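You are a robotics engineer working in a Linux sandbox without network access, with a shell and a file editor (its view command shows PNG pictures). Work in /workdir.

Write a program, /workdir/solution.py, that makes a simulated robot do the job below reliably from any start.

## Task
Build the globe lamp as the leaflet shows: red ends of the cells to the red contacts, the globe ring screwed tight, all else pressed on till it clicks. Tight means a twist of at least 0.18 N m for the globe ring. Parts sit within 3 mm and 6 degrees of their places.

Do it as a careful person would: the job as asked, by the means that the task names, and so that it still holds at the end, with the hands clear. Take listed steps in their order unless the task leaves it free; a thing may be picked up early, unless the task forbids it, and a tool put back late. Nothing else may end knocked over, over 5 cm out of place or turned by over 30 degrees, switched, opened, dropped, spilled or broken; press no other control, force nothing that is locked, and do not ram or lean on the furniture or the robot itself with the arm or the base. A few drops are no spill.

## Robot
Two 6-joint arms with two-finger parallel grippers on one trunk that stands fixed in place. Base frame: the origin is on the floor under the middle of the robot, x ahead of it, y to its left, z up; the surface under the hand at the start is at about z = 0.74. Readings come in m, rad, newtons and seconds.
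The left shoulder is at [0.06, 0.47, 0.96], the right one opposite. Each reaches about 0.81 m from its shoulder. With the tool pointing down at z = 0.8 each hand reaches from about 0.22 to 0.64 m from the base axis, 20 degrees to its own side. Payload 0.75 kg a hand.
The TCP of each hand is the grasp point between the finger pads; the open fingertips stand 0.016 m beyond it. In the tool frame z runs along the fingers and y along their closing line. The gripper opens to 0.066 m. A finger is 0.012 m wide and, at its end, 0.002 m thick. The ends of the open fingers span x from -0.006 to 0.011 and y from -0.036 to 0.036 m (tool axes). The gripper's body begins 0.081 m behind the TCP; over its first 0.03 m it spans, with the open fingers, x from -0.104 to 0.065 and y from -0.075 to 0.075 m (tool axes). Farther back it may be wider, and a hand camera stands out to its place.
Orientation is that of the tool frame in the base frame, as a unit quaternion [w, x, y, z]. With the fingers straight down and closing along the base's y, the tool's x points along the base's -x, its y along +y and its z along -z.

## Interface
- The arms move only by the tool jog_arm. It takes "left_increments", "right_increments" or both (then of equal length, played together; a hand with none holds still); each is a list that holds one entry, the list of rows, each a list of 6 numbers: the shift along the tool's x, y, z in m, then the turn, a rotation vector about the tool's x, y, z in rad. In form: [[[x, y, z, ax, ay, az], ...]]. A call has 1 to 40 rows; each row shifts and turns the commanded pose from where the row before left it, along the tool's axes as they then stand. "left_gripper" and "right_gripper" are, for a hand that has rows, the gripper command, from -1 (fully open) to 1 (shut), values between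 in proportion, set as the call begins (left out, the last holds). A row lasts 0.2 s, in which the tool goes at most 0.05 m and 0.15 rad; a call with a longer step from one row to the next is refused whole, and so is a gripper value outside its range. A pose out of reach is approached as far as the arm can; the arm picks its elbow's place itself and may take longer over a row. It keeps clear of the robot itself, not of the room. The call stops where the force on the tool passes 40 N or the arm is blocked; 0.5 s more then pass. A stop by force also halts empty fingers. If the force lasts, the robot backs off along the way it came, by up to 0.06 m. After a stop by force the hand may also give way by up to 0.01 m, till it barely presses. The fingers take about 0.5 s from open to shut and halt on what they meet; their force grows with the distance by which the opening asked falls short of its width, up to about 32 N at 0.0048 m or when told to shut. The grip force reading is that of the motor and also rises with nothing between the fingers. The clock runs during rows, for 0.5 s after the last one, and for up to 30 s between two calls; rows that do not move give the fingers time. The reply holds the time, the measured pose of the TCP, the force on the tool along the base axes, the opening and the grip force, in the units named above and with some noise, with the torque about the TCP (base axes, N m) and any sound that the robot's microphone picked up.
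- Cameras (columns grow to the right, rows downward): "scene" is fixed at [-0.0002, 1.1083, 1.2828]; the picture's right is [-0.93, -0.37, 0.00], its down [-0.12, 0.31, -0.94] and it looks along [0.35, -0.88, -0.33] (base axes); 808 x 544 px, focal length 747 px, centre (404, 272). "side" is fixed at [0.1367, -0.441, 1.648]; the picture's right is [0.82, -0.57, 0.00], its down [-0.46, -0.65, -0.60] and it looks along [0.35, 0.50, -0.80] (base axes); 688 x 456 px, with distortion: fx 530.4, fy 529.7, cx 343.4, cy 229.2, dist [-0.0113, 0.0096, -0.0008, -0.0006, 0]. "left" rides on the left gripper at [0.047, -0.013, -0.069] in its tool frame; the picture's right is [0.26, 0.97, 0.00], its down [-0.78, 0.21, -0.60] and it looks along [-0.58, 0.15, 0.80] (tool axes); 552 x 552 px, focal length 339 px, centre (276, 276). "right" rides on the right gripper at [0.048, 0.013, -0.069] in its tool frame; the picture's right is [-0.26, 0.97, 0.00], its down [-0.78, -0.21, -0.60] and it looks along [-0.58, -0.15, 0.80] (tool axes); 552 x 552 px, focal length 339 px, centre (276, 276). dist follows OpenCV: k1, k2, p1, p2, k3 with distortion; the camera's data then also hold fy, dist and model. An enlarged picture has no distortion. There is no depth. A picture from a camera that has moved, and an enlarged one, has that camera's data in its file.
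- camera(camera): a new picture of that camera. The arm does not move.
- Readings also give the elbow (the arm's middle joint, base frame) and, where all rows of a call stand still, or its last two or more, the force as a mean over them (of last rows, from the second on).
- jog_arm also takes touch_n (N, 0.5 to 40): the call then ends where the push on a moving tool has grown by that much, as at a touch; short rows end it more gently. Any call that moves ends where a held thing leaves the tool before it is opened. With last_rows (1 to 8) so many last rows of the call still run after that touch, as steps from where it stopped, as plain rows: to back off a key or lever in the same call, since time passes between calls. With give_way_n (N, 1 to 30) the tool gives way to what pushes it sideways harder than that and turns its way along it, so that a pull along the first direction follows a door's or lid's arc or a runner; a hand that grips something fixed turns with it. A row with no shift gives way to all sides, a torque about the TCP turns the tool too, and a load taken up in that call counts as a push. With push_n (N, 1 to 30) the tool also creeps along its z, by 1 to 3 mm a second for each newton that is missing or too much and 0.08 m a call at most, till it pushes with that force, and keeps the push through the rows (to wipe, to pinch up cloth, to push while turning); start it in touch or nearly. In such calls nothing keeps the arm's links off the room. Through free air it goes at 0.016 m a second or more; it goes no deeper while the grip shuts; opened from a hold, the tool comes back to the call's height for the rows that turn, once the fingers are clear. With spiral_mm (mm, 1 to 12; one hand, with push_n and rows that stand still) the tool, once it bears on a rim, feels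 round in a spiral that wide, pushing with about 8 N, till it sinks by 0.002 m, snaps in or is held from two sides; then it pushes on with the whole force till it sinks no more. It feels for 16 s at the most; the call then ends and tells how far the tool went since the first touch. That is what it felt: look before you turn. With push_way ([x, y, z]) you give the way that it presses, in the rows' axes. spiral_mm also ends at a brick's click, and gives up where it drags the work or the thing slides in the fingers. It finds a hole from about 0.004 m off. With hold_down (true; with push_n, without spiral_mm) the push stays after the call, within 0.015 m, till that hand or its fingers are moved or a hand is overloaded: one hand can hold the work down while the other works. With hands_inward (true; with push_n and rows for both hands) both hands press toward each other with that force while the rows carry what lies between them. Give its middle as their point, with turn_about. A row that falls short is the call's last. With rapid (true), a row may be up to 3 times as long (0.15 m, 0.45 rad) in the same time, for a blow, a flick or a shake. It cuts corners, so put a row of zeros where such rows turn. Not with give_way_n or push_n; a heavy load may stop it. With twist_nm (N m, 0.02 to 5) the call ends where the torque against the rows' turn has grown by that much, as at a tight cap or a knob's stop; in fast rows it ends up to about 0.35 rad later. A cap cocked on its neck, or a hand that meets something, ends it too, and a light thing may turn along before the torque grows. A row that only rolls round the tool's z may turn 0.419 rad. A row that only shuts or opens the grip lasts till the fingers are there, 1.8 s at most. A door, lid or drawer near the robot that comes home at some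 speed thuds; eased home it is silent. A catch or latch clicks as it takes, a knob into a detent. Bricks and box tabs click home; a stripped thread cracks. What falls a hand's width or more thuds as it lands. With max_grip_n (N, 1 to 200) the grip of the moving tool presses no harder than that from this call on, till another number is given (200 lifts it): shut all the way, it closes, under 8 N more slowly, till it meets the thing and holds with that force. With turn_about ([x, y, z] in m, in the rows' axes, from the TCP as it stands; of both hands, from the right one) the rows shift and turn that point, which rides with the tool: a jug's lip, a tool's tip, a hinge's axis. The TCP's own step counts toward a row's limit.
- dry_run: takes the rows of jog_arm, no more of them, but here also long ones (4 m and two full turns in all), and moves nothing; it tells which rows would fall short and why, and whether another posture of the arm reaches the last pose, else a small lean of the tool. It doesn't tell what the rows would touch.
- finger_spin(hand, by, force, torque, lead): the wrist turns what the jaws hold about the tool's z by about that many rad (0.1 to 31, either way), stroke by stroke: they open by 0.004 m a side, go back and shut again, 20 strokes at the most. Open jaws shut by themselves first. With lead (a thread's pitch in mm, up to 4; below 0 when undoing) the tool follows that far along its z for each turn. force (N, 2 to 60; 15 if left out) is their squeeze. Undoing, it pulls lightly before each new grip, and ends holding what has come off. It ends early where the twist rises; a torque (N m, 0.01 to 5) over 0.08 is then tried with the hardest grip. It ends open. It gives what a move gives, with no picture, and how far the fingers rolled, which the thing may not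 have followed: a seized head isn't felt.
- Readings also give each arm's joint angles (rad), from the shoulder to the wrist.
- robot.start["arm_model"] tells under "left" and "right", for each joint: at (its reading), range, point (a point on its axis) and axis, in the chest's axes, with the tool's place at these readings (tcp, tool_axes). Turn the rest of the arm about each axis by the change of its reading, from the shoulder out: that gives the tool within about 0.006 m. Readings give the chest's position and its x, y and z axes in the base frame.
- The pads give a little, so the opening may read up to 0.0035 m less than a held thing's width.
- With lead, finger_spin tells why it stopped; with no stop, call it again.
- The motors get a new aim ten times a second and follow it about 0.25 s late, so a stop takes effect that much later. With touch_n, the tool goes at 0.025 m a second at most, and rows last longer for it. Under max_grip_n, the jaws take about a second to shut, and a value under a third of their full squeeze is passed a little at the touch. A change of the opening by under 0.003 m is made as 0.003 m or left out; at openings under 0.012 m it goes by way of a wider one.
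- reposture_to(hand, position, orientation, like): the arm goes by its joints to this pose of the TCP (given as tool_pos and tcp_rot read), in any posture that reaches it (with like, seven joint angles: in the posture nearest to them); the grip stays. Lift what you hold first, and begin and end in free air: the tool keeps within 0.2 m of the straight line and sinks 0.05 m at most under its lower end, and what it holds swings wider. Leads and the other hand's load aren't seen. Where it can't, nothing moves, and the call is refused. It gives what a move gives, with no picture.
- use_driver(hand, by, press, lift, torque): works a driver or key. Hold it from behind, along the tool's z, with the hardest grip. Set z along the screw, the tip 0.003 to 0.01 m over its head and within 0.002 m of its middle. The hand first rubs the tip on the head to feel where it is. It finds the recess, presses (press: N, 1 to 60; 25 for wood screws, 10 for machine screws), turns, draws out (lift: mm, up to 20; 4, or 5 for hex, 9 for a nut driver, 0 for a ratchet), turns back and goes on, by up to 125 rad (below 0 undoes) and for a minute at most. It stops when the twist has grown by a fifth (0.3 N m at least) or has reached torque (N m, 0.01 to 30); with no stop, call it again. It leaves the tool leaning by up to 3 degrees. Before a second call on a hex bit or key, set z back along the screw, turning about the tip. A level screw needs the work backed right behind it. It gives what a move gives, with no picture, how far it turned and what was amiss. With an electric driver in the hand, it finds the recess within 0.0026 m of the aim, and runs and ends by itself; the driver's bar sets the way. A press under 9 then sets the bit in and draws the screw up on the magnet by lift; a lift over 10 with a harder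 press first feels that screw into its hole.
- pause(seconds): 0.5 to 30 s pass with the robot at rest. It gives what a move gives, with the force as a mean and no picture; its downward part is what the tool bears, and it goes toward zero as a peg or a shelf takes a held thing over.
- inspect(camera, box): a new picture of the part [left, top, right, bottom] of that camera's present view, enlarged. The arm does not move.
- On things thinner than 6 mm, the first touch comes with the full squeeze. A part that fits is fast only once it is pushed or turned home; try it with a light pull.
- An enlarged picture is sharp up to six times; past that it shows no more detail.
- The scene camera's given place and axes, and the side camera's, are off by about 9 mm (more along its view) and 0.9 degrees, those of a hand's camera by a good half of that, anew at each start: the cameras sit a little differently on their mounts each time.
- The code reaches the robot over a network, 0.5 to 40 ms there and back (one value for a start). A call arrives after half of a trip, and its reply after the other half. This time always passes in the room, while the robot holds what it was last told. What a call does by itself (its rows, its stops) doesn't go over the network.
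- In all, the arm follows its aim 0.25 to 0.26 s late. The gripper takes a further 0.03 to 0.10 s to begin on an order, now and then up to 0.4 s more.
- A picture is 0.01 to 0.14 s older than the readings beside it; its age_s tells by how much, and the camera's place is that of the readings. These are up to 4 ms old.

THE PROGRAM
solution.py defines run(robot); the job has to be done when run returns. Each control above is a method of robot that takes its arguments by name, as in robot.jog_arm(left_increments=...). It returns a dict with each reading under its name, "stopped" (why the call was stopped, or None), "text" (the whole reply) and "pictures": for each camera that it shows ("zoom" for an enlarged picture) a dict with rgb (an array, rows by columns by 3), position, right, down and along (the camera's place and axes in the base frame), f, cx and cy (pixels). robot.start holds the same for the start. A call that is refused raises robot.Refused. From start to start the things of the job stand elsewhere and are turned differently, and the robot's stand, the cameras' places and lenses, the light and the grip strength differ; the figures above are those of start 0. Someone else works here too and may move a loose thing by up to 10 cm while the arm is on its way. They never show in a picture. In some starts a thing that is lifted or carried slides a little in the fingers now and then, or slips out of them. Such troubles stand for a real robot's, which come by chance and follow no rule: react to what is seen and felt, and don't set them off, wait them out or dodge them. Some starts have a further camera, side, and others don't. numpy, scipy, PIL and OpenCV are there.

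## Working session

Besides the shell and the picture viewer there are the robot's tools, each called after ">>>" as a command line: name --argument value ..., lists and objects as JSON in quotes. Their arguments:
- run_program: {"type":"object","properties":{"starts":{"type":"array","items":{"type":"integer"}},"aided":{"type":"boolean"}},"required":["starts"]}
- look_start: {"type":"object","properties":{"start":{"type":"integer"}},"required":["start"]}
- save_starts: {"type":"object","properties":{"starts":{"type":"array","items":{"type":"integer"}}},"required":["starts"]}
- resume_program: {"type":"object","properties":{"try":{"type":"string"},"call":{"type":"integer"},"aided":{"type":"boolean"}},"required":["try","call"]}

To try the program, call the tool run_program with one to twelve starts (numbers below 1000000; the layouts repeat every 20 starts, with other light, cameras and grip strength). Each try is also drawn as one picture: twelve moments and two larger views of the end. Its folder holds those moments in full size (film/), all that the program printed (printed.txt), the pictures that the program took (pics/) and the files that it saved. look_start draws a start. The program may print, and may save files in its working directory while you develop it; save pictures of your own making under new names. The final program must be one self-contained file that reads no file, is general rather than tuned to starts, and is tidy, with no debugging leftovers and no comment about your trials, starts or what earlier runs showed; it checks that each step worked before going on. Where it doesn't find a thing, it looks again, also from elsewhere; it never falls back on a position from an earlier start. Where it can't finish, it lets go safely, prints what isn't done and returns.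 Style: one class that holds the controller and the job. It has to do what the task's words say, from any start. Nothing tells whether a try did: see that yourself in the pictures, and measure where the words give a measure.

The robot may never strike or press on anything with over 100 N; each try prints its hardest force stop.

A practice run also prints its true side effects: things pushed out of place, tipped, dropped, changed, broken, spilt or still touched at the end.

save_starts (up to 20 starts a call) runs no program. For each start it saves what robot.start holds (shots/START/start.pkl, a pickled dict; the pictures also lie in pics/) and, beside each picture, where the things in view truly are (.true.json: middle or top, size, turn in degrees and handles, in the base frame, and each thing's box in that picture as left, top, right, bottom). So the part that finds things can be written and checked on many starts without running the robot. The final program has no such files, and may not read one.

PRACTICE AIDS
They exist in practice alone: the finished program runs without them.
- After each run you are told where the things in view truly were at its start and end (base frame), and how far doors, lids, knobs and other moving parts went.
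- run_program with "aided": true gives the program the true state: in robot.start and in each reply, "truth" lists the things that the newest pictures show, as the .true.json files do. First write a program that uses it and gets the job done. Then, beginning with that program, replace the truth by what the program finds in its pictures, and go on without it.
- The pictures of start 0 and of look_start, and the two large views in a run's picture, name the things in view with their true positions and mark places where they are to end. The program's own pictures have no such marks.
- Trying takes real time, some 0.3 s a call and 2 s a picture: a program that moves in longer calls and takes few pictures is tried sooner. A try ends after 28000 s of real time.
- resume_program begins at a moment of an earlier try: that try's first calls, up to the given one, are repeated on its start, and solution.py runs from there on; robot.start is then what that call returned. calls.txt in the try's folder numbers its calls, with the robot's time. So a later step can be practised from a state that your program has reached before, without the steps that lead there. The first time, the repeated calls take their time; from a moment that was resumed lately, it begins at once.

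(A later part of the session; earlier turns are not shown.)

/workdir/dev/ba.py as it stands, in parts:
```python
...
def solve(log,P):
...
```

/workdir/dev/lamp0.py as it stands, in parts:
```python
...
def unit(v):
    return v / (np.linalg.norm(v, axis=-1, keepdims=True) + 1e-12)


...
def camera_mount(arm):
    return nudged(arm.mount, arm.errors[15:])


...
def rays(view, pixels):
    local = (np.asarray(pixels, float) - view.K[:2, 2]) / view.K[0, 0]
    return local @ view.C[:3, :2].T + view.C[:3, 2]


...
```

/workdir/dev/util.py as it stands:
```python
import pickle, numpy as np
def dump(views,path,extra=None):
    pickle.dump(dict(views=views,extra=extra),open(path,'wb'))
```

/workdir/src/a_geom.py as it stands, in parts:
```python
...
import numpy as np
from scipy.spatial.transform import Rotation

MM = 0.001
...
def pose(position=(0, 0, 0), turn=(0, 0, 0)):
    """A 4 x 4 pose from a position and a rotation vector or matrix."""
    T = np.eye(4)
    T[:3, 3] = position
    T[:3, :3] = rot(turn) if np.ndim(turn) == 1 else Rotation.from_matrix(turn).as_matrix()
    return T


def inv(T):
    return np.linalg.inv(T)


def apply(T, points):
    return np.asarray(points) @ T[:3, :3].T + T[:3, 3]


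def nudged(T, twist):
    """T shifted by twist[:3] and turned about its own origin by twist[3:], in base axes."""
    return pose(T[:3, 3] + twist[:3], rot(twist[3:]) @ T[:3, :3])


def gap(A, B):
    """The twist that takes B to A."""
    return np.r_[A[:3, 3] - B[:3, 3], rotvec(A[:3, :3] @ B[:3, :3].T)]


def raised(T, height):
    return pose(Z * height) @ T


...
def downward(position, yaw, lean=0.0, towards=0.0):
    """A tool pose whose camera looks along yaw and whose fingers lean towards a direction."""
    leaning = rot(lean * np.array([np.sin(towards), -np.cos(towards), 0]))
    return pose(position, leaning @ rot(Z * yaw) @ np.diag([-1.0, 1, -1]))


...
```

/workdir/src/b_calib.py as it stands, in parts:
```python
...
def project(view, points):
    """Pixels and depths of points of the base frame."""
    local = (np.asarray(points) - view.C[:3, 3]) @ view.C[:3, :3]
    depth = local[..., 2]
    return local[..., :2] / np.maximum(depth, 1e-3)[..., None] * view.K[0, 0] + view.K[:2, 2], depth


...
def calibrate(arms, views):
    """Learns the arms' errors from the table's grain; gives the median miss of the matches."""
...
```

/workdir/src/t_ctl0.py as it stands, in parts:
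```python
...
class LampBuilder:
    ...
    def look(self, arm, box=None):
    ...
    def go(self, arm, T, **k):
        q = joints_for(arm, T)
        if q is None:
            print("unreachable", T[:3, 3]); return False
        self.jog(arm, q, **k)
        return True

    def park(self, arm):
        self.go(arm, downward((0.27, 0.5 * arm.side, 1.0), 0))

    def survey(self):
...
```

>>> run_program --starts '[7]' --aided true

```text
start 7: the program ran to its end; ended at 357 s after 258 calls; force stops 0; side effects: none; picture: runs/005_start7/film.png
truly, at the start (base frame, m): lamp base middle [0.505, 0.023, 0.761], turned -95.0 degrees; lamp globe middle [0.332, 0.336, 0.78], turned 120.0 degrees; lamp cell middle [0.385, -0.163, 0.757], turned -105.0 degrees; lamp cell middle [0.428, -0.174, 0.757], turned -105.0 degrees; cell cover middle [0.525, -0.156, 0.759], turned -62.0 degrees; light stick middle [0.38, 0.039, 0.753], turned -8.0 degrees; globe ring middle [0.626, 0.106, 0.749], turned -16.0 degrees; lamp hat middle [0.326, 0.21, 0.756], turned 19.0 degrees; cell rest middle [0.405, -0.168, 0.746], turned -105.0 degrees; wooden ring middle [0.477, 0.191, 0.745], turned -95.0 degrees
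truly, at the end (base frame, m): lamp base middle [0.505, 0.023, 0.761], turned -95.0 degrees; lamp globe middle [0.332, 0.336, 0.78], turned 120.0 degrees; lamp cell middle [0.385, -0.163, 0.757], turned -105.0 degrees; lamp cell middle [0.428, -0.174, 0.757], turned -105.0 degrees; cell cover middle [0.525, -0.156, 0.759], turned -62.0 degrees; light stick middle [0.38, 0.039, 0.753], turned -8.0 degrees; globe ring middle [0.626, 0.106, 0.749], turned -16.0 degrees; lamp hat middle [0.326, 0.21, 0.756], turned 19.0 degrees; cell rest middle [0.405, -0.168, 0.746], turned -105.0 degrees
miss 0.000364882355440519 23.846453428268433
[  2.8   0.6   0.2  -2.2  -5.9 -18.2  -0.9  10.6  44.5  -7.2  15.8   0.1  -0.2   0.5   0.3  -5.1  -0.6   4.1  -5.4   3.7  -0.1]
[ -2.8  -0.6  -1.3  -1.    4.5   5.4  -4.9  -4.4  -6.1 -28.8   7.7   0.2  -0.1  -0.5  -0.8   0.    1.8   1.3   3.6  -7.2  -0. ]
unreachable [0.5 0.  0.9]
unreachable [0.4 0.1 0.8]
unreachable [0.2 0.4 0.8]
unreachable [ 0.4 -0.2  0.8]
unreachable [0.3 0.1 0.8]
unreachable [0.6 0.1 0.9]
unreachable [0.6 0.1 0.8]
unreachable [0.6 0.1 0.8]
unreachable [0.5 0.2 0.8]
unreachable [0.2 0.3 0.8]
unreachable [ 0.3 -0.2  0.8]
unreachable [0.4 0.2 0.8]
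```

```bash
cd /workdir; cat > dev/mont.py <<'E'
import cv2,numpy as np
def mont(ims,path,n=4,size=440,labels=None):
    out=[]
    for k,im in enumerate(ims):
        s=size/max(im.shape[:2]); im=cv2.resize(im,None,fx=s,fy=s,interpolation=cv2.INTER_AREA if s<1 else cv2.INTER_CUBIC)
        o=np.zeros((size,size,3),np.uint8); o[:im.shape[0],:im.shape[1]]=im[:size,:size,::-1]
        cv2.putText(o,str(labels[k] if labels else k),(4,18),0,0.55,(0,255,0),2); out.append(o)
    while len(out)%n: out.append(out[0]*0)
    cv2.imwrite(path,np.vstack([np.hstack(out[i:i+n]) for i in range(0,len(out),n)]),[1,90])
E
cd dev; python3 -c "
import pickle; from mont import *
d=pickle.load(open('../runs/005_start7/close.pkl','rb'))['views']
mont([v.rgb for v in d[1::2]],'a.jpg',5,360,[str(2*i+1)+v.name for i,v in enumerate(d[1::2])])
d=pickle.load(open('../runs/005_start7/fingers.pkl','rb'))['views']
mont([np.clip(255*(v.rgb/255.)**0.5,0,255).astype(np.uint8) for v in d[0:5:2]+d[6:11:2]],'b.jpg',3,552)
print([v.opening for v in d])
log=pickle.load(open('../runs/005_start7/fric.pkl','rb'))
np.set_printoptions(precision=1,suppress=True,linewidth=200)
for a,b in list(zip(log,log[1:]))[:26]: print(b[3],'dcmd',(b[1]-a[1])*1000,'dq',(b[2]-a[2])*1000,'lag',(b[1]-b[2])*1000)
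"
```

```text
[0.0659, 0.05, 0.0331, 0.0169, 0.004, 0.0659, 0.0659, 0.05, 0.0331, 0.0169, 0.004, 0.0659]
1 dcmd [ 2.8  9.1 -9.7 -8.2 -0.4 -1.9] dq [ 4.6  4.5 -0.5 -6.7 -5.4  6.9] lag [ -1.3  16.1 -11.4  -0.8   3.1  -2. ]
0 dcmd [-7.  -4.4 -9.7 -1.7  0.1 -3.3] dq [-3.9  2.  -6.1 -0.   1.  -3.6] lag [ -4.5   9.8 -15.   -2.5   2.2  -1.7]
1 dcmd [ 3.8 21.1  0.8 23.9 -5.3  5.2] dq [-0.4 14.6 -0.1 25.8 -2.2 -0.3] lag [ -0.2  16.3 -14.1  -4.5  -0.9   3.8]
0 dcmd [  2.   -8.4  -2.5 -11.7   2.6  -0.8] dq [ 0.4 -0.5 -5.  -9.  -0.2  1.8] lag [  1.4   8.3 -11.6  -7.3   1.9   1.2]
1 dcmd [-3.4 -7.6  2.7  1.7  4.8  0.3] dq [ 1.2 -0.1 -0.3 -3.2 -0.1  0. ] lag [-3.2  0.9 -8.6 -2.3  6.8  1.5]
0 dcmd [ -3.5  -5.5  16.9  20.2 -13.3  20.8] dq [-3.7  0.5  5.2 16.3 -5.  16.3] lag [-3.  -5.2  3.1  1.6 -1.5  5.9]
1 dcmd [  5.    6.   -2.1 -12.2  14.1   1.5] dq [ 1.5  0.6 -0.4 -6.   8.2  4.6] lag [ 0.5  0.2  1.3 -4.6  4.4  2.8]
0 dcmd [  4.1   8.1  -0.6 -12.7   1.5  -6.9] dq [ 2.9 -0.1  0.5 -8.6  0.8 -5.3] lag [ 1.7  8.3  0.2 -8.6  5.2  1.2]
1 dcmd [ -9.6   2.1   4.8  10.1 -13.3 -18. ] dq [ -1.6  -0.5  -0.1  -1.1  -7.2 -10.6] lag [-6.3 10.9  5.1  2.5 -0.9 -6.2]
0 dcmd [  0.9 -16.9   7.7  -7.4   7.8  -2.4] dq [ -2.    0.1   9.8   0.   -0.  -10. ] lag [-3.4 -6.   3.  -4.9  6.9  1.3]
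1 dcmd [  5.4  10.8  -3.4 -14.7   3.4   4.2] dq [  3.1  -0.    0.6 -16.2   3.6   7.2] lag [-1.1  4.8 -0.9 -3.3  6.6 -1.7]
0 dcmd [  5.5 -17.6  26.2 -15.4  -6.2  12.4] dq [  5.   -0.   17.7 -16.2  -0.2  10.1] lag [ -0.6 -12.8   7.5  -2.5   0.6   0.7]
1 dcmd [ -2.6  19.2 -15.7   6.8   2.4 -13.1] dq [ -0.1   0.2   1.1   6.8  -3.5 -10.4] lag [-3.2  6.2 -9.2 -2.5  6.5 -2. ]
0 dcmd [-4.8  0.  -6.6 15.6 -0.4  8.8] dq [-5.2  0.1  0.  16.1  0.1  1.2] lag [ -2.7   6.1 -15.9  -3.    6.    5.6]
1 dcmd [ -1.5  27.8 -15.9  -9.4   6.4  10.6] dq [ -1.7  20.2 -17.1  -6.8   5.5   7.3] lag [ -2.5  13.7 -14.7  -5.6   6.9   9. ]
0 dcmd [  1.2 -21.3 -11.4  -3.    3.3  -3.2] dq [  0.6   0.  -14.2  -6.9   6.5   2. ] lag [ -1.9  -7.6 -11.9  -1.7   3.7   3.8]
1 dcmd [ -0.1 -16.9   9.1  -1.1  -3.9  -4.1] dq [-0.6  0.4 -0.2  1.6 -3.1 -0.2] lag [ -1.4 -24.9  -2.6  -4.4   2.9  -0.1]
0 dcmd [-13.1   7.  -11.3   8.7   0.2  -3.2] dq [-10.3  -0.1   0.1   7.3   0.   -4.9] lag [ -4.2 -17.7 -14.   -3.1   3.    1.6]
1 dcmd [  7.3 -10.3  13.9   7.9   5.1   2.1] dq [ 1.7 -0.3  0.6  8.8  1.6 -0.2] lag [  1.3 -27.7  -0.7  -4.    6.5   3.9]
0 dcmd [  4.6   7.3  -1.3  -8.2  -1.7 -10.4] dq [ 5.5  0.4  2.  -7.3  0.1 -4.1] lag [  0.4 -20.8  -4.   -4.9   4.8  -2.4]
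1 dcmd [ -7.7   2.7 -11.6 -11.8 -12.9   2.4] dq [ -4.6  -0.3  -0.6 -12.4  -8.5  -1.4] lag [ -2.6 -17.8 -15.   -4.3   0.3   1.4]
0 dcmd [ 4.8  7.3  3.2 14.6 11.5  4.3] dq [2.4 0.2 0.5 8.8 1.5 5.5] lag [ -0.2 -10.6 -12.3   1.5  10.4   0.1]
1 dcmd [-3.7  3.6  4.5  5.1  2.  -2. ] dq [ 0.1  0.3 -0.5  7.1  8.3 -2. ] lag [-4.  -7.3 -7.4 -0.6  4.1  0.2]
0 dcmd [  5.4 -15.7 -34.   -1.1 -10.2  12.7] dq [  3.3  -0.3 -14.   -0.1 -13.8  11.9] lag [ -1.9 -22.7 -27.4  -1.6   7.6   1. ]
1 dcmd [  0.6  -1.2   7.7  -2.1   3.4 -17.5] dq [  0.   -0.3  -2.2   0.2   5.  -13.6] lag [ -1.3 -23.6 -17.5  -3.9   6.1  -2.8]
0 dcmd [  1.8  -2.3   2.2 -12.6   4.6  -3.4] dq [ 0.5 -0.2 -2.8 -9.3  6.  -1.4] lag [  0.  -25.7 -12.5  -7.2   4.6  -4.8]
```

View /workdir/dev/a.jpg

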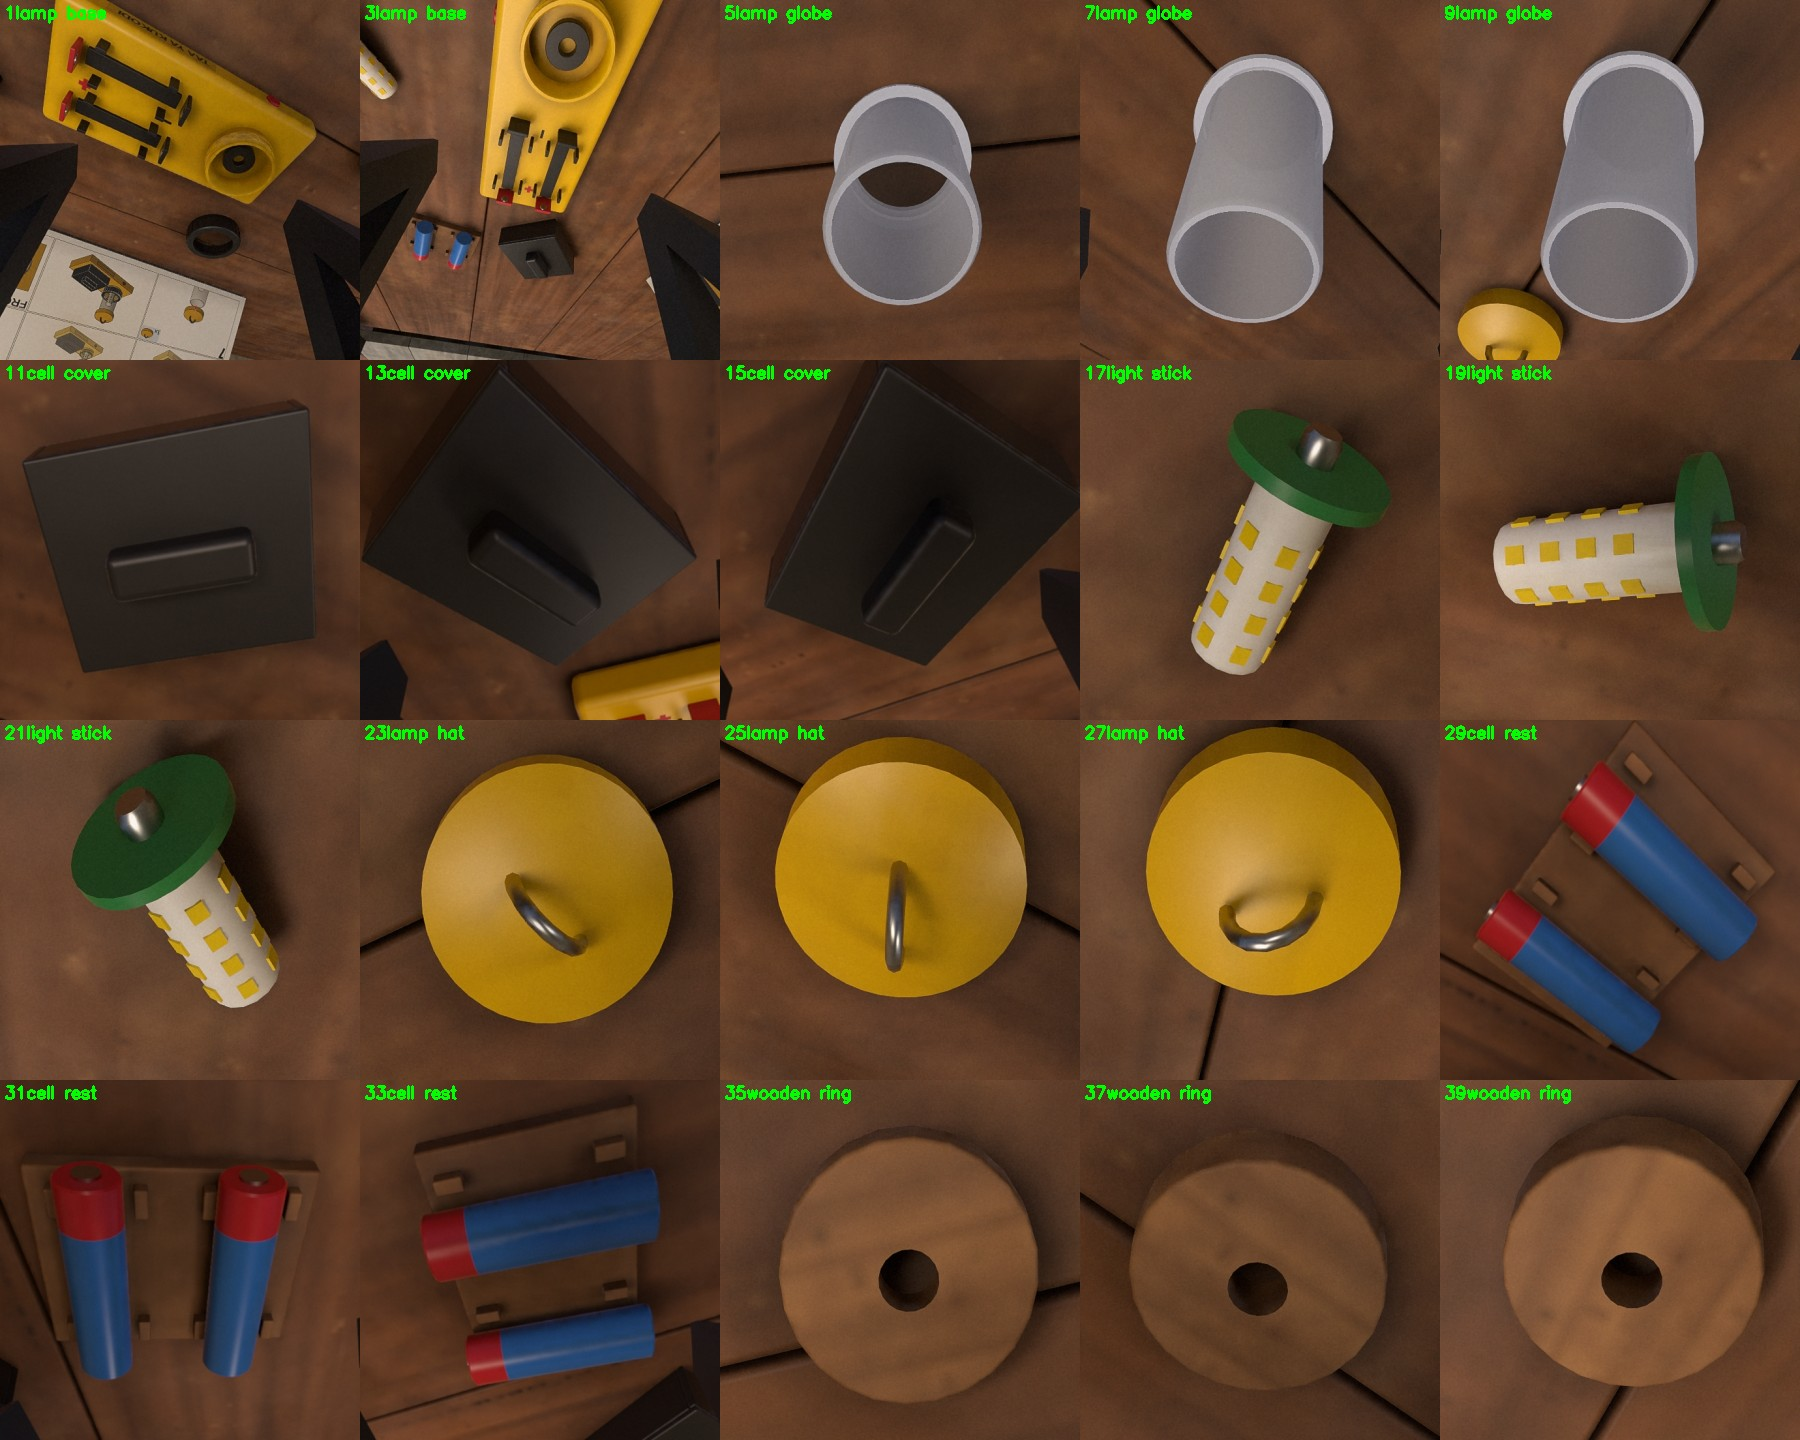

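View /workdir/dev/b.jpg

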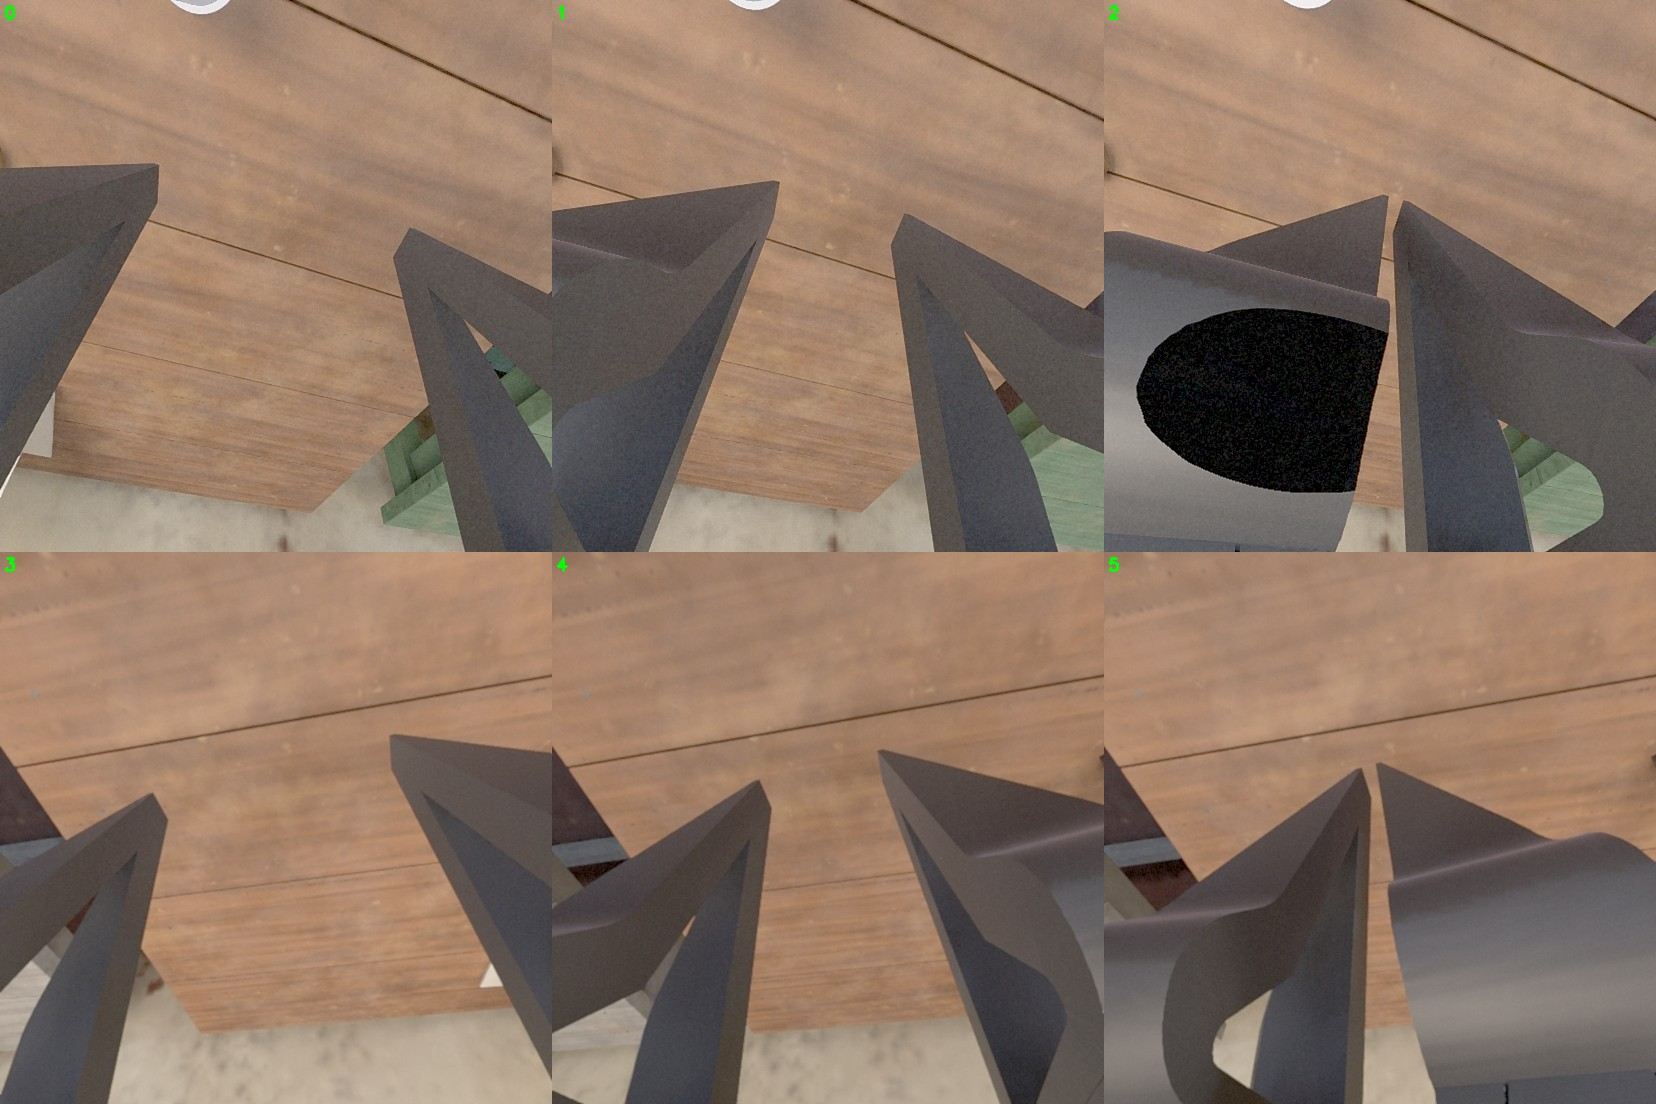

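```bash
cd /workdir; cat > dev/tri.py <<'E'
from lamp0 import *
import pickle
np.set_printoptions(precision=1,suppress=True,linewidth=200)
d=pickle.load(open('../runs/005_start7/fingers.pkl','rb'))['views']
def tri(obs,s):
    A=np.zeros((3,3));b=np.zeros(3);L=[]
    for i,px in obs:
        v=d[i];v.C=camera_mount(v.arm);o=v.C[:3,3]-s*Y*v.opening/2;r=unit(rays(v,px));M=np.eye(3)-np.outer(r,r);A+=M;b+=M@o;L.append((M,o))
    p=np.linalg.solve(A,b);print(p*1000,[round(np.linalg.norm(M@(p-o))*1000,2) for M,o in L])
tri([(0,(158,164)),(2,(227,182)),(4,(284,196))],-1)
tri([(0,(157,203)),(2,(222,215))],-1)
tri([(0,(410,228)),(2,(353,213)),(4,(299,201))],1)
tri([(0,(394,259)),(2,(339,246)),(4,(290,235))],1)
tri([(6,(391,183)),(8,(326,198)),(10,(273,211))],1)
tri([(6,(391,216)),(8,(333,232))],1)
tri([(6,(152,241)),(8,(207,228)),(10,(258,217))],-1)
tri([(6,(167,268)),(8,(219,257)),(10,(267,247))],-1)
print('hole apex');tri([(0,(429,289)),(2,(364,277)),(4,(304,262))],1)
print('knee');tri([(2,(132,272)),(4,(272,296))],-1);tri([(8,(420,305)),(10,(286,332))],1)
def line(obs,s):
    N=[];B=[]
    for i,a,b in obs:
        v=d[i];v.C=camera_mount(v.arm);o=v.C[:3,3]-s*Y*v.opening/2;n=unit(np.cross(rays(v,a),rays(v,b)));N.append(n);B.append(n@o)
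    N=np.array(N);B=np.array(B)
    for z in (0.016,0,-0.03,-0.06):
        print('  ',np.linalg.lstsq(N[:,:2],B-N[:,2]*z,rcond=None)[0]*1000,z*1000,end='')
    print()
line([(0,(394,259),(467,551)),(2,(339,246),(387,551)),(4,(290,235),(304,551))],1)
line([(0,(157,203),(0,490)),(2,(222,215),(95,551))],-1)
line([(0,(410,228),(551,293)),(2,(353,213),(533,308)),(4,(299,201),(514,326))],1)
line([(0,(152,164),(0,168)),(2,(222,181),(0,212)),(4,(279,195),(103,251))],-1)
E
cd dev; python3 tri.py
```

```text
[ 8.8 -0.2 15.2] [np.float64(0.11), np.float64(0.11), np.float64(0.05)]
[-0.7  0.2 15. ] [np.float64(0.39), np.float64(0.39)]
[ 8.6 -0.3 15.2] [np.float64(0.01), np.float64(0.18), np.float64(0.17)]
[-1.8  0.3 15.6] [np.float64(0.12), np.float64(0.25), np.float64(0.13)]
[ 8.7  0.4 15.7] [np.float64(0.1), np.float64(0.15), np.float64(0.07)]
[-2.5  0.5 17.7] [np.float64(0.41), np.float64(0.41)]
[ 8.8  0.3 14.5] [np.float64(0.13), np.float64(0.11), np.float64(0.22)]
[-1.2  0.  14.9] [np.float64(0.19), np.float64(0.05), np.float64(0.2)]
hole apex
[ 2.1  1.7 -2.7] [np.float64(0.21), np.float64(0.31), np.float64(0.1)]
knee
[ 18.4  -5.8 -36.9] [np.float64(0.2), np.float64(0.2)]
[ 20.9   5.7 -40.6] [np.float64(0.14), np.float64(0.14)]
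   [-1.7  0.3] 16.0   [-7.4  1.9] 0   [-17.9   5. ] -30.0   [-28.5   8.1] -60.0
   [-1.3  0. ] 16.0   [-7.3 -1.6] 0   [-18.5  -4.7] -30.0   [-29.7  -7.8] -60.0
   [ 8.7 -1.9] 16.0   [12.4  4.5] 0   [19.4 16.5] -30.0   [26.3 28.5] -60.0
   [ 8.2 -1.6] 16.0   [11.6 -8.5] 0   [ 17.8 -21.3] -30.0   [ 24.  -34.2] -60.0
```

```bash
cd /workdir; sed -i 's/^from scipy.spatial.transform import Rotation/from scipy.spatial import ConvexHull\nfrom scipy.spatial.transform import Rotation/' src/a_geom.py
cat > src/c_mesh.py <<'E'


# ---------------------------------------------------------------- shapes (sizes in mm)

WOOD, YELLOW, BLACK, WHITE, BLUE, RED, GREEN, PALE_WOOD, STEEL, FINGER = range(10)
PALETTE = np.array([(115, 70, 45), (185, 135, 10), (36, 33, 31), (165, 160, 162), (35, 75, 130), (145, 20, 25),
                    (30, 72, 30), (140, 90, 52), (80, 72, 65), (24, 22, 22)], np.float32)


def lathe(profile, sides=40):
    """A solid of revolution about z; profile rows (radius, z, colour) run anticlockwise round its section."""
    profile = np.array(profile, float)
    angle = np.arange(sides) * 2 * np.pi / sides
    points = np.dstack([np.outer(profile[:, 0], np.cos(angle)), np.outer(profile[:, 0], np.sin(angle)),
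                        np.outer(profile[:, 1], np.ones(sides))]).reshape(-1, 3)
    a = np.arange(len(points))
    b = a - a % sides + (a + 1) % sides
    c, d = (a + sides) % len(points), (b + sides) % len(points)
    return points, np.vstack([np.c_[a, b, d], np.c_[a, d, c]]), np.tile(np.repeat(profile[:, 2], sides), 2)


def hull(points, colour):
    solid = ConvexHull(points)
    faces, corners = solid.simplices.copy(), solid.points[solid.simplices]
    inward = (np.cross(corners[:, 1] - corners[:, 0], corners[:, 2] - corners[:, 0]) * solid.equations[:, :3]).sum(1) < 0
    faces[inward] = faces[inward, ::-1]
    return solid.points, faces, np.full(len(faces), colour)


def block(centre, size, colour, radius=0.0):
    """A box whose edges are rounded by the radius."""
    signs = np.array([(x, y, z) for x in (-1, 1) for y in (-1, 1) for z in (-1, 1)])
    bulge = unit(np.abs(signs[1:] + 1)) * radius if radius else np.zeros((1, 3))
    return hull((signs[:, None] * (np.array(size) / 2 - radius + bulge)).reshape(-1, 3) + centre, colour)


def moved(solid, T):
    return (apply(T, solid[0]),) + solid[1:]


def shape(*solids):
    """A mesh in metres, with each edge's two ends and two faces."""
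    offsets = np.cumsum([0] + [len(solid[0]) for solid in solids])
    points = np.vstack([solid[0] for solid in solids]) * MM
    faces = np.vstack([solid[1] + offset for solid, offset in zip(solids, offsets)])
    ends = np.sort(np.dstack([faces, np.roll(faces, 1, 1)]).reshape(-1, 2), axis=1)
    order = np.lexsort(ends.T).reshape(-1, 2)
    return SimpleNamespace(points=points, faces=faces, colours=np.concatenate([s[2] for s in solids]).astype(int),
                           ends=ends[order[:, 0]], sides=order // 3)


def finger_solids(side):
    blade = [(-2, 0, 15.6), (9, 0, 15.6), (-2, 2.2, 15.6), (9, 2.2, 15.6), (-17, 4, -27), (-17, 14, -27),
             (21, 5, -39), (22.5, 25, -39)]
    root = [(-17, 4, -27), (-17, 14, -27), (-37, 9, -81), (-37, 42, -81), (21, 5, -37), (22, 30, -37),
            (28, 5, -46), (28, 42, -46), (32, 9, -81), (32, 42, -81)]
    return [hull(np.array(points) * (1, side, 1), FINGER) for points in (blade, root)]


FINGERS = {side: shape(*finger_solids(side)) for side in (1, -1)}


# ---------------------------------------------------------------- fitting shapes to pictures
# A scene is a list of (shape, pose).

def tones(rgb):
    """Two colour ratios and a brightness, on a log scale."""
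    r, g, b = np.moveaxis(np.log(np.asarray(rgb, np.float32) + 14), -1, 0)
    return np.stack([r - g, 0.7 * (g - b), 0.2 * (r + g + b)], -1)


TONES = tones(PALETTE)


def fingers_of(view):
    tool = view.C @ inv(camera_mount(view.arm))
    return [(FINGERS[side], tool @ pose(Y * side * view.opening / 2)) for side in (1, -1)]


def drawn(view, mesh, T):
    """A shape's pixels and depths, and which of its faces look at the camera."""
    pixels, depth = project(view, apply(T, mesh.points))
    a, b, c = pixels[mesh.faces].transpose(1, 0, 2)
    area = (b - a)[:, 0] * (c - a)[:, 1] - (b - a)[:, 1] * (c - a)[:, 0]
    return pixels, depth, area < -1e-6


def silhouette(view, scene):
    mask = np.zeros(view.rgb.shape[:2], np.uint8)
    for mesh, T in scene:
        pixels, depth, front = drawn(view, mesh, T)
        for face in mesh.faces[front & (depth[mesh.faces].max(1) > 0.002)]:
            cv2.fillConvexPoly(mask, np.round(pixels[face]).astype(np.int32), 1)
    return mask


def first_hits(view, scene, spots):
    """The colour and depth that the scene shows at each pixel; the table lies behind it all."""
    colours, nearness = np.full(len(spots), WOOD), np.full(len(spots), 1e-3)
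    spots = np.c_[spots, np.ones(len(spots))]
    for mesh, T in scene:
        pixels, depth, front = drawn(view, mesh, T)
        corners = pixels[mesh.faces]
        front &= (depth[mesh.faces].min(1) > 0.002) & (corners.max(1) > spots[:, :2].min(0)).all(1)
        front &= (corners.min(1) < spots[:, :2].max(0)).all(1)
        if front.any():
            share = spots @ inv(np.dstack([corners[front], np.ones((front.sum(), 3))]))
            near = (share / depth[mesh.faces[front]][:, None]).sum(2) * (share.min(2) > -1e-6)
            closer = near.max(0) > nearness
            colours[closer] = mesh.colours[front][near.argmax(0)][closer]
            nearness = np.maximum(nearness, near.max(0))
    return colours, 1 / nearness


def outline(view, mesh, T, others, count=260):
    """Points on a shape's visible colour edges, with the edges' normals and colour steps in the picture."""
    pixels, depth, front = drawn(view, mesh, T)
    facing, colours = front[mesh.sides], mesh.colours[mesh.sides]
    edges = mesh.ends[(facing[:, 0] != facing[:, 1]) | (facing[:, 0] & (colours[:, 0] != colours[:, 1]))]
    edges = edges[depth[edges].min(1) > 0.015]
    along = pixels[edges[:, 1]] - pixels[edges[:, 0]]
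    length = np.r_[0, np.cumsum(np.linalg.norm(along, axis=1) + 1e-9)]
    index = np.interp(np.arange(0.5, length[-1], max(2.5, length[-1] / count / 2)), length, np.arange(len(length)))
    part, index = (index % 1)[:, None], index.astype(int)
    points = mesh.points[edges[index, 0]] * (1 - part) + mesh.points[edges[index, 1]] * part
    normals = unit(along[index])[:, ::-1] * (1, -1)
    spots, depth = project(view, apply(T, points))
    keep = (spots > 4).all(1) & (spots < np.array(view.rgb.shape[1::-1]) - 5).all(1)
    points, normals, spots, depth = points[keep], normals[keep], spots[keep], depth[keep]
    if not len(points):
        return points, normals, points
    probes = np.vstack([spots + shift * normals for shift in (-1.6, 0, 1.6)])
    colours, nearest = (x.reshape(3, -1) for x in first_hits(view, [(mesh, T)] + list(others), probes))
    steps = TONES[colours[2]] - TONES[colours[0]]
    keep = (nearest[1] > depth - 1.5 * MM) & (np.linalg.norm(steps, axis=1) > 0.1)
    keep &= view.free[spots[:, 1].astype(int), spots[:, 0].astype(int)]
    return points[keep], normals[keep], steps[keep]


def edge_strengths(view, spots, normals, steps, offsets):
    """How much of the expected colour step the picture shows at each offset along each normal."""
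    total = 0
    for sideways in (-1, 0, 1):
        line = (spots + sideways * normals[:, ::-1] * (1, -1))[:, None] + normals[:, None] * offsets[:, None]
        after, before = (cv2.remap(view.tones, (line + s * normals[:, None]).astype(np.float32), None,
                                   cv2.INTER_LINEAR, borderMode=cv2.BORDER_REPLICATE) for s in (1, -1))
        total = total + ((after - before) * steps[:, None]).sum(2) / 3
    return np.maximum(total / (steps ** 2).sum(1)[:, None], 0)


def edge_terms(view, T, contour, blur):
    """For each outline point the way to the picture's edge (px), its weight, and its derivative by T."""
    points, normals, steps = contour
    world = apply(T, points)
    spots, depth = project(view, world)
    offsets = np.arange(-3 * blur - 2, 3 * blur + 2.1, 0.5)
    strength = edge_strengths(view, spots, normals, steps, offsets)
    before, middle, after = strength[:, :-2], strength[:, 1:-1], strength[:, 2:]
    peak = offsets[1:-1] + 0.25 * (before - after) / np.minimum(before - 2 * middle + after, -1e-6)
    vote = ((middle > before) & (middle >= after)) * np.minimum(middle / 0.35, 1) ** 2 * middle ** 0.5
    vote = vote * np.exp(-0.5 * (peak / blur) ** 2)
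    slope = normals @ view.C[:3, :2].T * view.K[0, 0] - ((spots - view.K[:2, 2]) * normals).sum(1)[:, None] * view.C[:3, 2]
    slope /= depth[:, None]
    return ((vote * peak).sum(1) / (vote.sum(1) + 1e-9), vote.sum(1) / (vote.sum(1) + 0.08),
            np.c_[slope, np.cross(world - T[:3, 3], slope)])


def fit(views, mesh, T, spread, others=(), search=6 * MM):
    """Moves a shape from pose T onto its edges in the views. The spread says how far it may go, as a
    6 x 6 factor of the covariance of its twist. Gives the pose and the share of the outline that was found."""
    guess, prior = T, inv(spread @ spread.T)
    sizes = [view.K[0, 0] / max(project(view, T[:3, 3])[1], 0.07) for view in views]
    found = np.zeros(0)
    for blur in np.geomspace(search, 0.2 * MM, 5):
        contours = [outline(view, mesh, T, others) for view in views]
        for _ in range(4):
            H, g, found = prior.copy(), prior @ gap(guess, T), np.zeros(0)
            for view, contour, size in zip(views, contours, sizes):
                if len(contour[0]) >= 10:
                    pixels = max(blur * size, 0.9)
                    way, weight, J = edge_terms(view, T, contour, pixels)
                    found = np.r_[found, weight > 0.5]
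                    weight = weight * min(1, 60 / len(way)) / pixels ** 2
                    H, g = H + (J.T * weight) @ J, g + (J.T * weight) @ way
            T = nudged(T, np.linalg.solve(H, g))
    return T, found.mean() if len(found) >= 25 else 0.0


def free_to(shift, turn, axes=np.eye(3)):
    """A spread for fit: shifts (mm) along and turns (degrees) about the given axes."""
    return np.kron(np.eye(2), axes) * np.r_[np.ones(3) * shift * MM, np.radians(np.ones(3) * turn)]


def prepare(view):
    """Adds a view's colour tones, balanced on the table's colour, and where the fingers leave it free."""
    view.tones = tones(cv2.GaussianBlur(view.rgb, (0, 0), 0.6) * (PALETTE[WOOD] / view.arm.table_colour))
    view.free = cv2.dilate(silhouette(view, fingers_of(view)), np.ones((9, 9), np.uint8)) == 0
    return view
E
cat > dev/vis.py <<'E'
import cv2,numpy as np
def overlay(L,view,scene,scale=1,gamma=0.75,col=(0,255,0),wire=False):
    im=np.clip(255*(view.rgb/255.)**gamma,0,255).astype(np.uint8)
    if scale!=1: im=cv2.resize(im,None,fx=scale,fy=scale,interpolation=cv2.INTER_CUBIC)
    for k,(m,T) in enumerate(scene):
        p,n,s=L.outline(view,m,T,scene[:k]+scene[k+1:],500)
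        for x in (L.project(view,L.apply(T,p))[0]+0.5)*scale-0.5:
            cv2.circle(im,tuple(np.round(x*16).astype(int)),10,col,-1,cv2.LINE_AA,4)
    return im
def crop(L,view,im,mesh,T,scale=1,pad=15):
    px=(L.project(view,L.apply(T,mesh.points))[0])*scale
    a=np.maximum(px.min(0)-pad,0).astype(int);b=np.maximum((px.max(0)+pad).astype(int),a+5)
    o=im[a[1]:b[1],a[0]:b[0]]
    return o if o.size else im
E
cat src/a_geom.py src/b_calib.py src/c_mesh.py src/t_ctl0.py > dev/lamp0.py
cd dev; python3 -c "
from lamp0 import *
import pickle; from mont import *
d=pickle.load(open('../runs/005_start7/fingers.pkl','rb'))['views']
ims=[]
for v in d[0:5:2]+d[7:10]:
    m=silhouette(v,fingers_of(v)); im=np.clip(255*(v.rgb/255.)**0.5,0,255).astype(np.uint8)
    cv2.drawContours(im,cv2.findContours(m,cv2.RETR_LIST,cv2.CHAIN_APPROX_NONE)[0],-1,(0,255,0),1); ims.append(im)
mont(ims,'b.jpg',3,400)
"
cd ..; cat > solution.py <<'E'
import sys,time; sys.path.insert(0,'/workdir/dev')
from lamp0 import *
from util import *
np.set_printoptions(precision=1,suppress=True,linewidth=200)
def run(robot):
    b=LampBuilder(robot); truth=robot.start['truth']
    views=b.survey()
    dump(views,'survey.pkl',(b.arms,truth))
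    t=time.time(); print('miss',calibrate(b.arms,views),time.time()-t)
    for a in b.arms: print(a.errors*1000)
    out=[]
    for th in truth:
        if th['name'] not in('lamp base','globe ring','lamp globe','cell cover','lamp hat'): continue
        c0=np.array(th['centre']); arm=b.arms[0] if c0[1]>-0.02 else b.arms[1]
        ax=np.array([np.cos(np.radians(th['yaw'])),np.sin(np.radians(th['yaw'])),0])
        for c in ([c0-0.05*ax,c0+0.035*ax] if th['name']=='lamp base' else [c0]):
          az=np.arctan2(*(c-arm.shoulder)[1::-1])
          for yaw,lean,d in ((0,0,0.2),(1.2,0.4,0.19),(-1.2,0.4,0.19),(0.5,0.75,0.19),(-0.5,0.75,0.19))[0 if th['name'] in('lamp base','globe ring') else 3:]:
            T=downward((0,0,0),az+yaw,lean,az+yaw); C=T@camera_mount(arm)
            T[:3,3]=c-C[:3,3]-C[:3,:3]@unit(np.array([0,-0.4,1]))*d
            T[2,3]=max(T[2,3],0.85)
            if b.go(arm,T):
                v=b.look(arm); v.name=th['name']; out.append(v)
                px,dep=project(v,c); r=339*0.06/dep
                box=[int(np.clip(x,0,552)) for x in (px[0]-r,px[1]-r,px[0]+r,px[1]+r)]
                v=b.look(arm,box); v.name=th['name']; out.append(v)
        b.go(arm,raised(b.tool(arm),0.06))
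        b.park(arm)
    dump(out,'close.pkl',(b.arms,truth))
    b.go(b.arms[1],downward((0.36,-0.2,0.95),np.pi/2))
    robot.camera(camera='scene')
    b.go(b.arms[1],downward((0.36,-0.2,0.95),0))
    robot.camera(camera='scene')
E
```

```text
(no output)
```

View /workdir/dev/b.jpg

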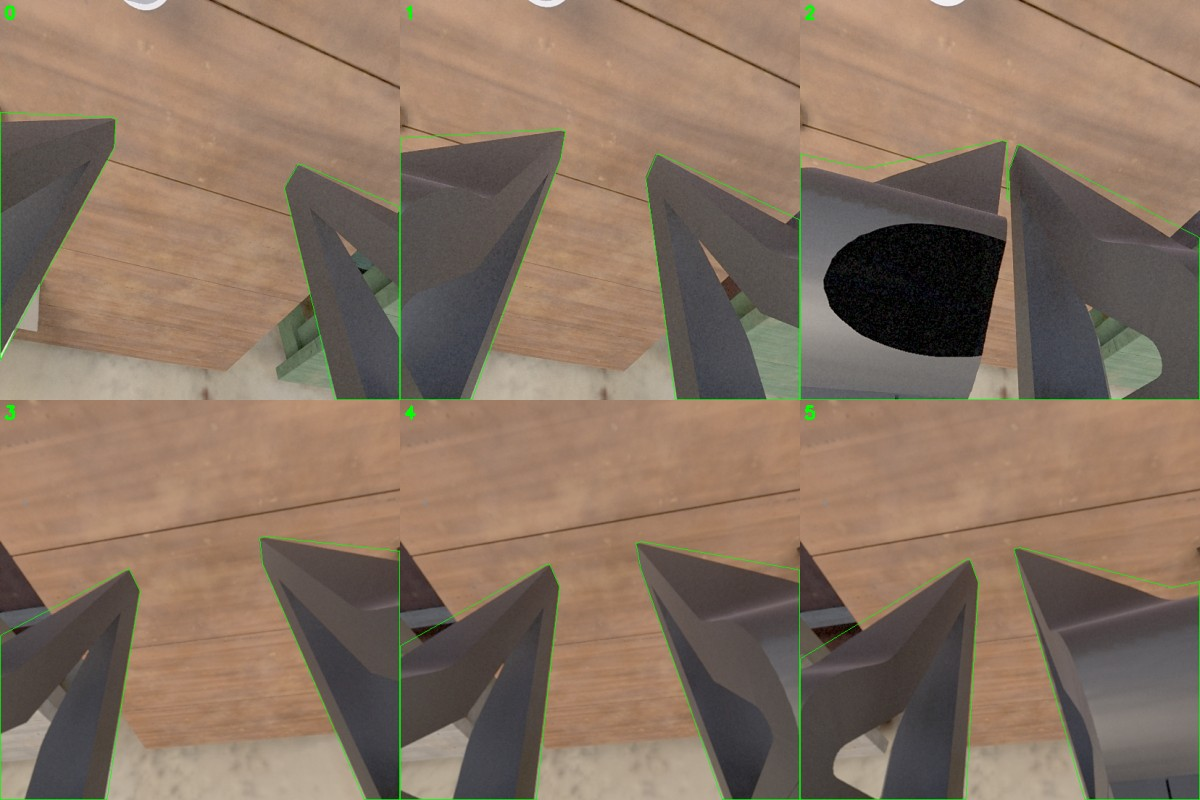

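>>> run_program --starts '[3]' --aided true

```text
start 3: the program ran to its end; ended at 300 s after 133 calls; force stops 0; side effects: none; picture: runs/006_start3/film.png
truly, at the start (base frame, m): lamp base middle [0.36, 0.245, 0.761], turned 22.0 degrees; lamp globe middle [0.579, 0.102, 0.78], turned -63.0 degrees; lamp cell middle [0.311, -0.158, 0.757], turned -55.0 degrees; lamp cell middle [0.347, -0.133, 0.757], turned -55.0 degrees; cell cover middle [0.596, -0.125, 0.759], turned 178.0 degrees; light stick middle [0.505, -0.153, 0.753], turned 3.0 degrees; globe ring middle [0.308, -0.015, 0.749], turned 69.0 degrees; lamp hat middle [0.482, -0.048, 0.756], turned -38.0 degrees; wooden ring middle [0.448, 0.099, 0.745], turned -93.0 degrees; cell rest middle [0.328, -0.146, 0.746], turned -55.0 degrees
truly, at the end (base frame, m): lamp base middle [0.36, 0.245, 0.761], turned 22.0 degrees; lamp globe middle [0.579, 0.102, 0.78], turned -63.0 degrees; lamp cell middle [0.311, -0.158, 0.757], turned -55.0 degrees; lamp cell middle [0.347, -0.133, 0.757], turned -55.0 degrees; cell cover middle [0.596, -0.125, 0.759], turned 178.0 degrees; light stick middle [0.505, -0.153, 0.753], turned 3.0 degrees; globe ring middle [0.308, -0.015, 0.749], turned 69.0 degrees; lamp hat middle [0.482, -0.048, 0.756], turned -38.0 degrees; cell rest middle [0.328, -0.146, 0.746], turned -55.0 degrees; wooden ring middle [0.448, 0.099, 0.745], turned -93.0 degrees
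miss 0.0002525918060449354 25.56649374961853
[ -0.4   1.2  -0.1  -2.5   1.8  -1.3  -0.1  -4.   43.4 -30.1  16.7  -0.1   0.7  -0.1  -0.7  -6.5  -0.3   8.5  -2.8   2.8  -0.1]
[  0.4  -1.2   0.5  -2.3  -0.7  -4.9   1.3   0.9 -16.9  25.4  -2.2  -0.1   0.3   0.8   0.7  -0.   -0.1  -3.7  10.5   0.9  -0. ]
```

```bash
cd /workdir/dev; python3 -c "
from lamp0 import *
import pickle; from mont import *
d=pickle.load(open('../runs/006_start3/close.pkl','rb'))['views']
print([(i,v.name) for i,v in enumerate(d) if i%2])
mont([v.rgb for v in d[1::2][:9]],'a.jpg',3,552,[str(2*i+1)+v.name for i,v in enumerate(d[1::2])])
"
```

```text
[(1, 'lamp base'), (3, 'lamp base'), (5, 'lamp base'), (7, 'lamp base'), (9, 'lamp base'), (11, 'lamp base'), (13, 'lamp base'), (15, 'lamp base'), (17, 'lamp base'), (19, 'lamp base'), (21, 'lamp globe'), (23, 'lamp globe'), (25, 'cell cover'), (27, 'cell cover'), (29, 'globe ring'), (31, 'globe ring'), (33, 'globe ring'), (35, 'globe ring'), (37, 'globe ring'), (39, 'lamp hat'), (41, 'lamp hat')]
```

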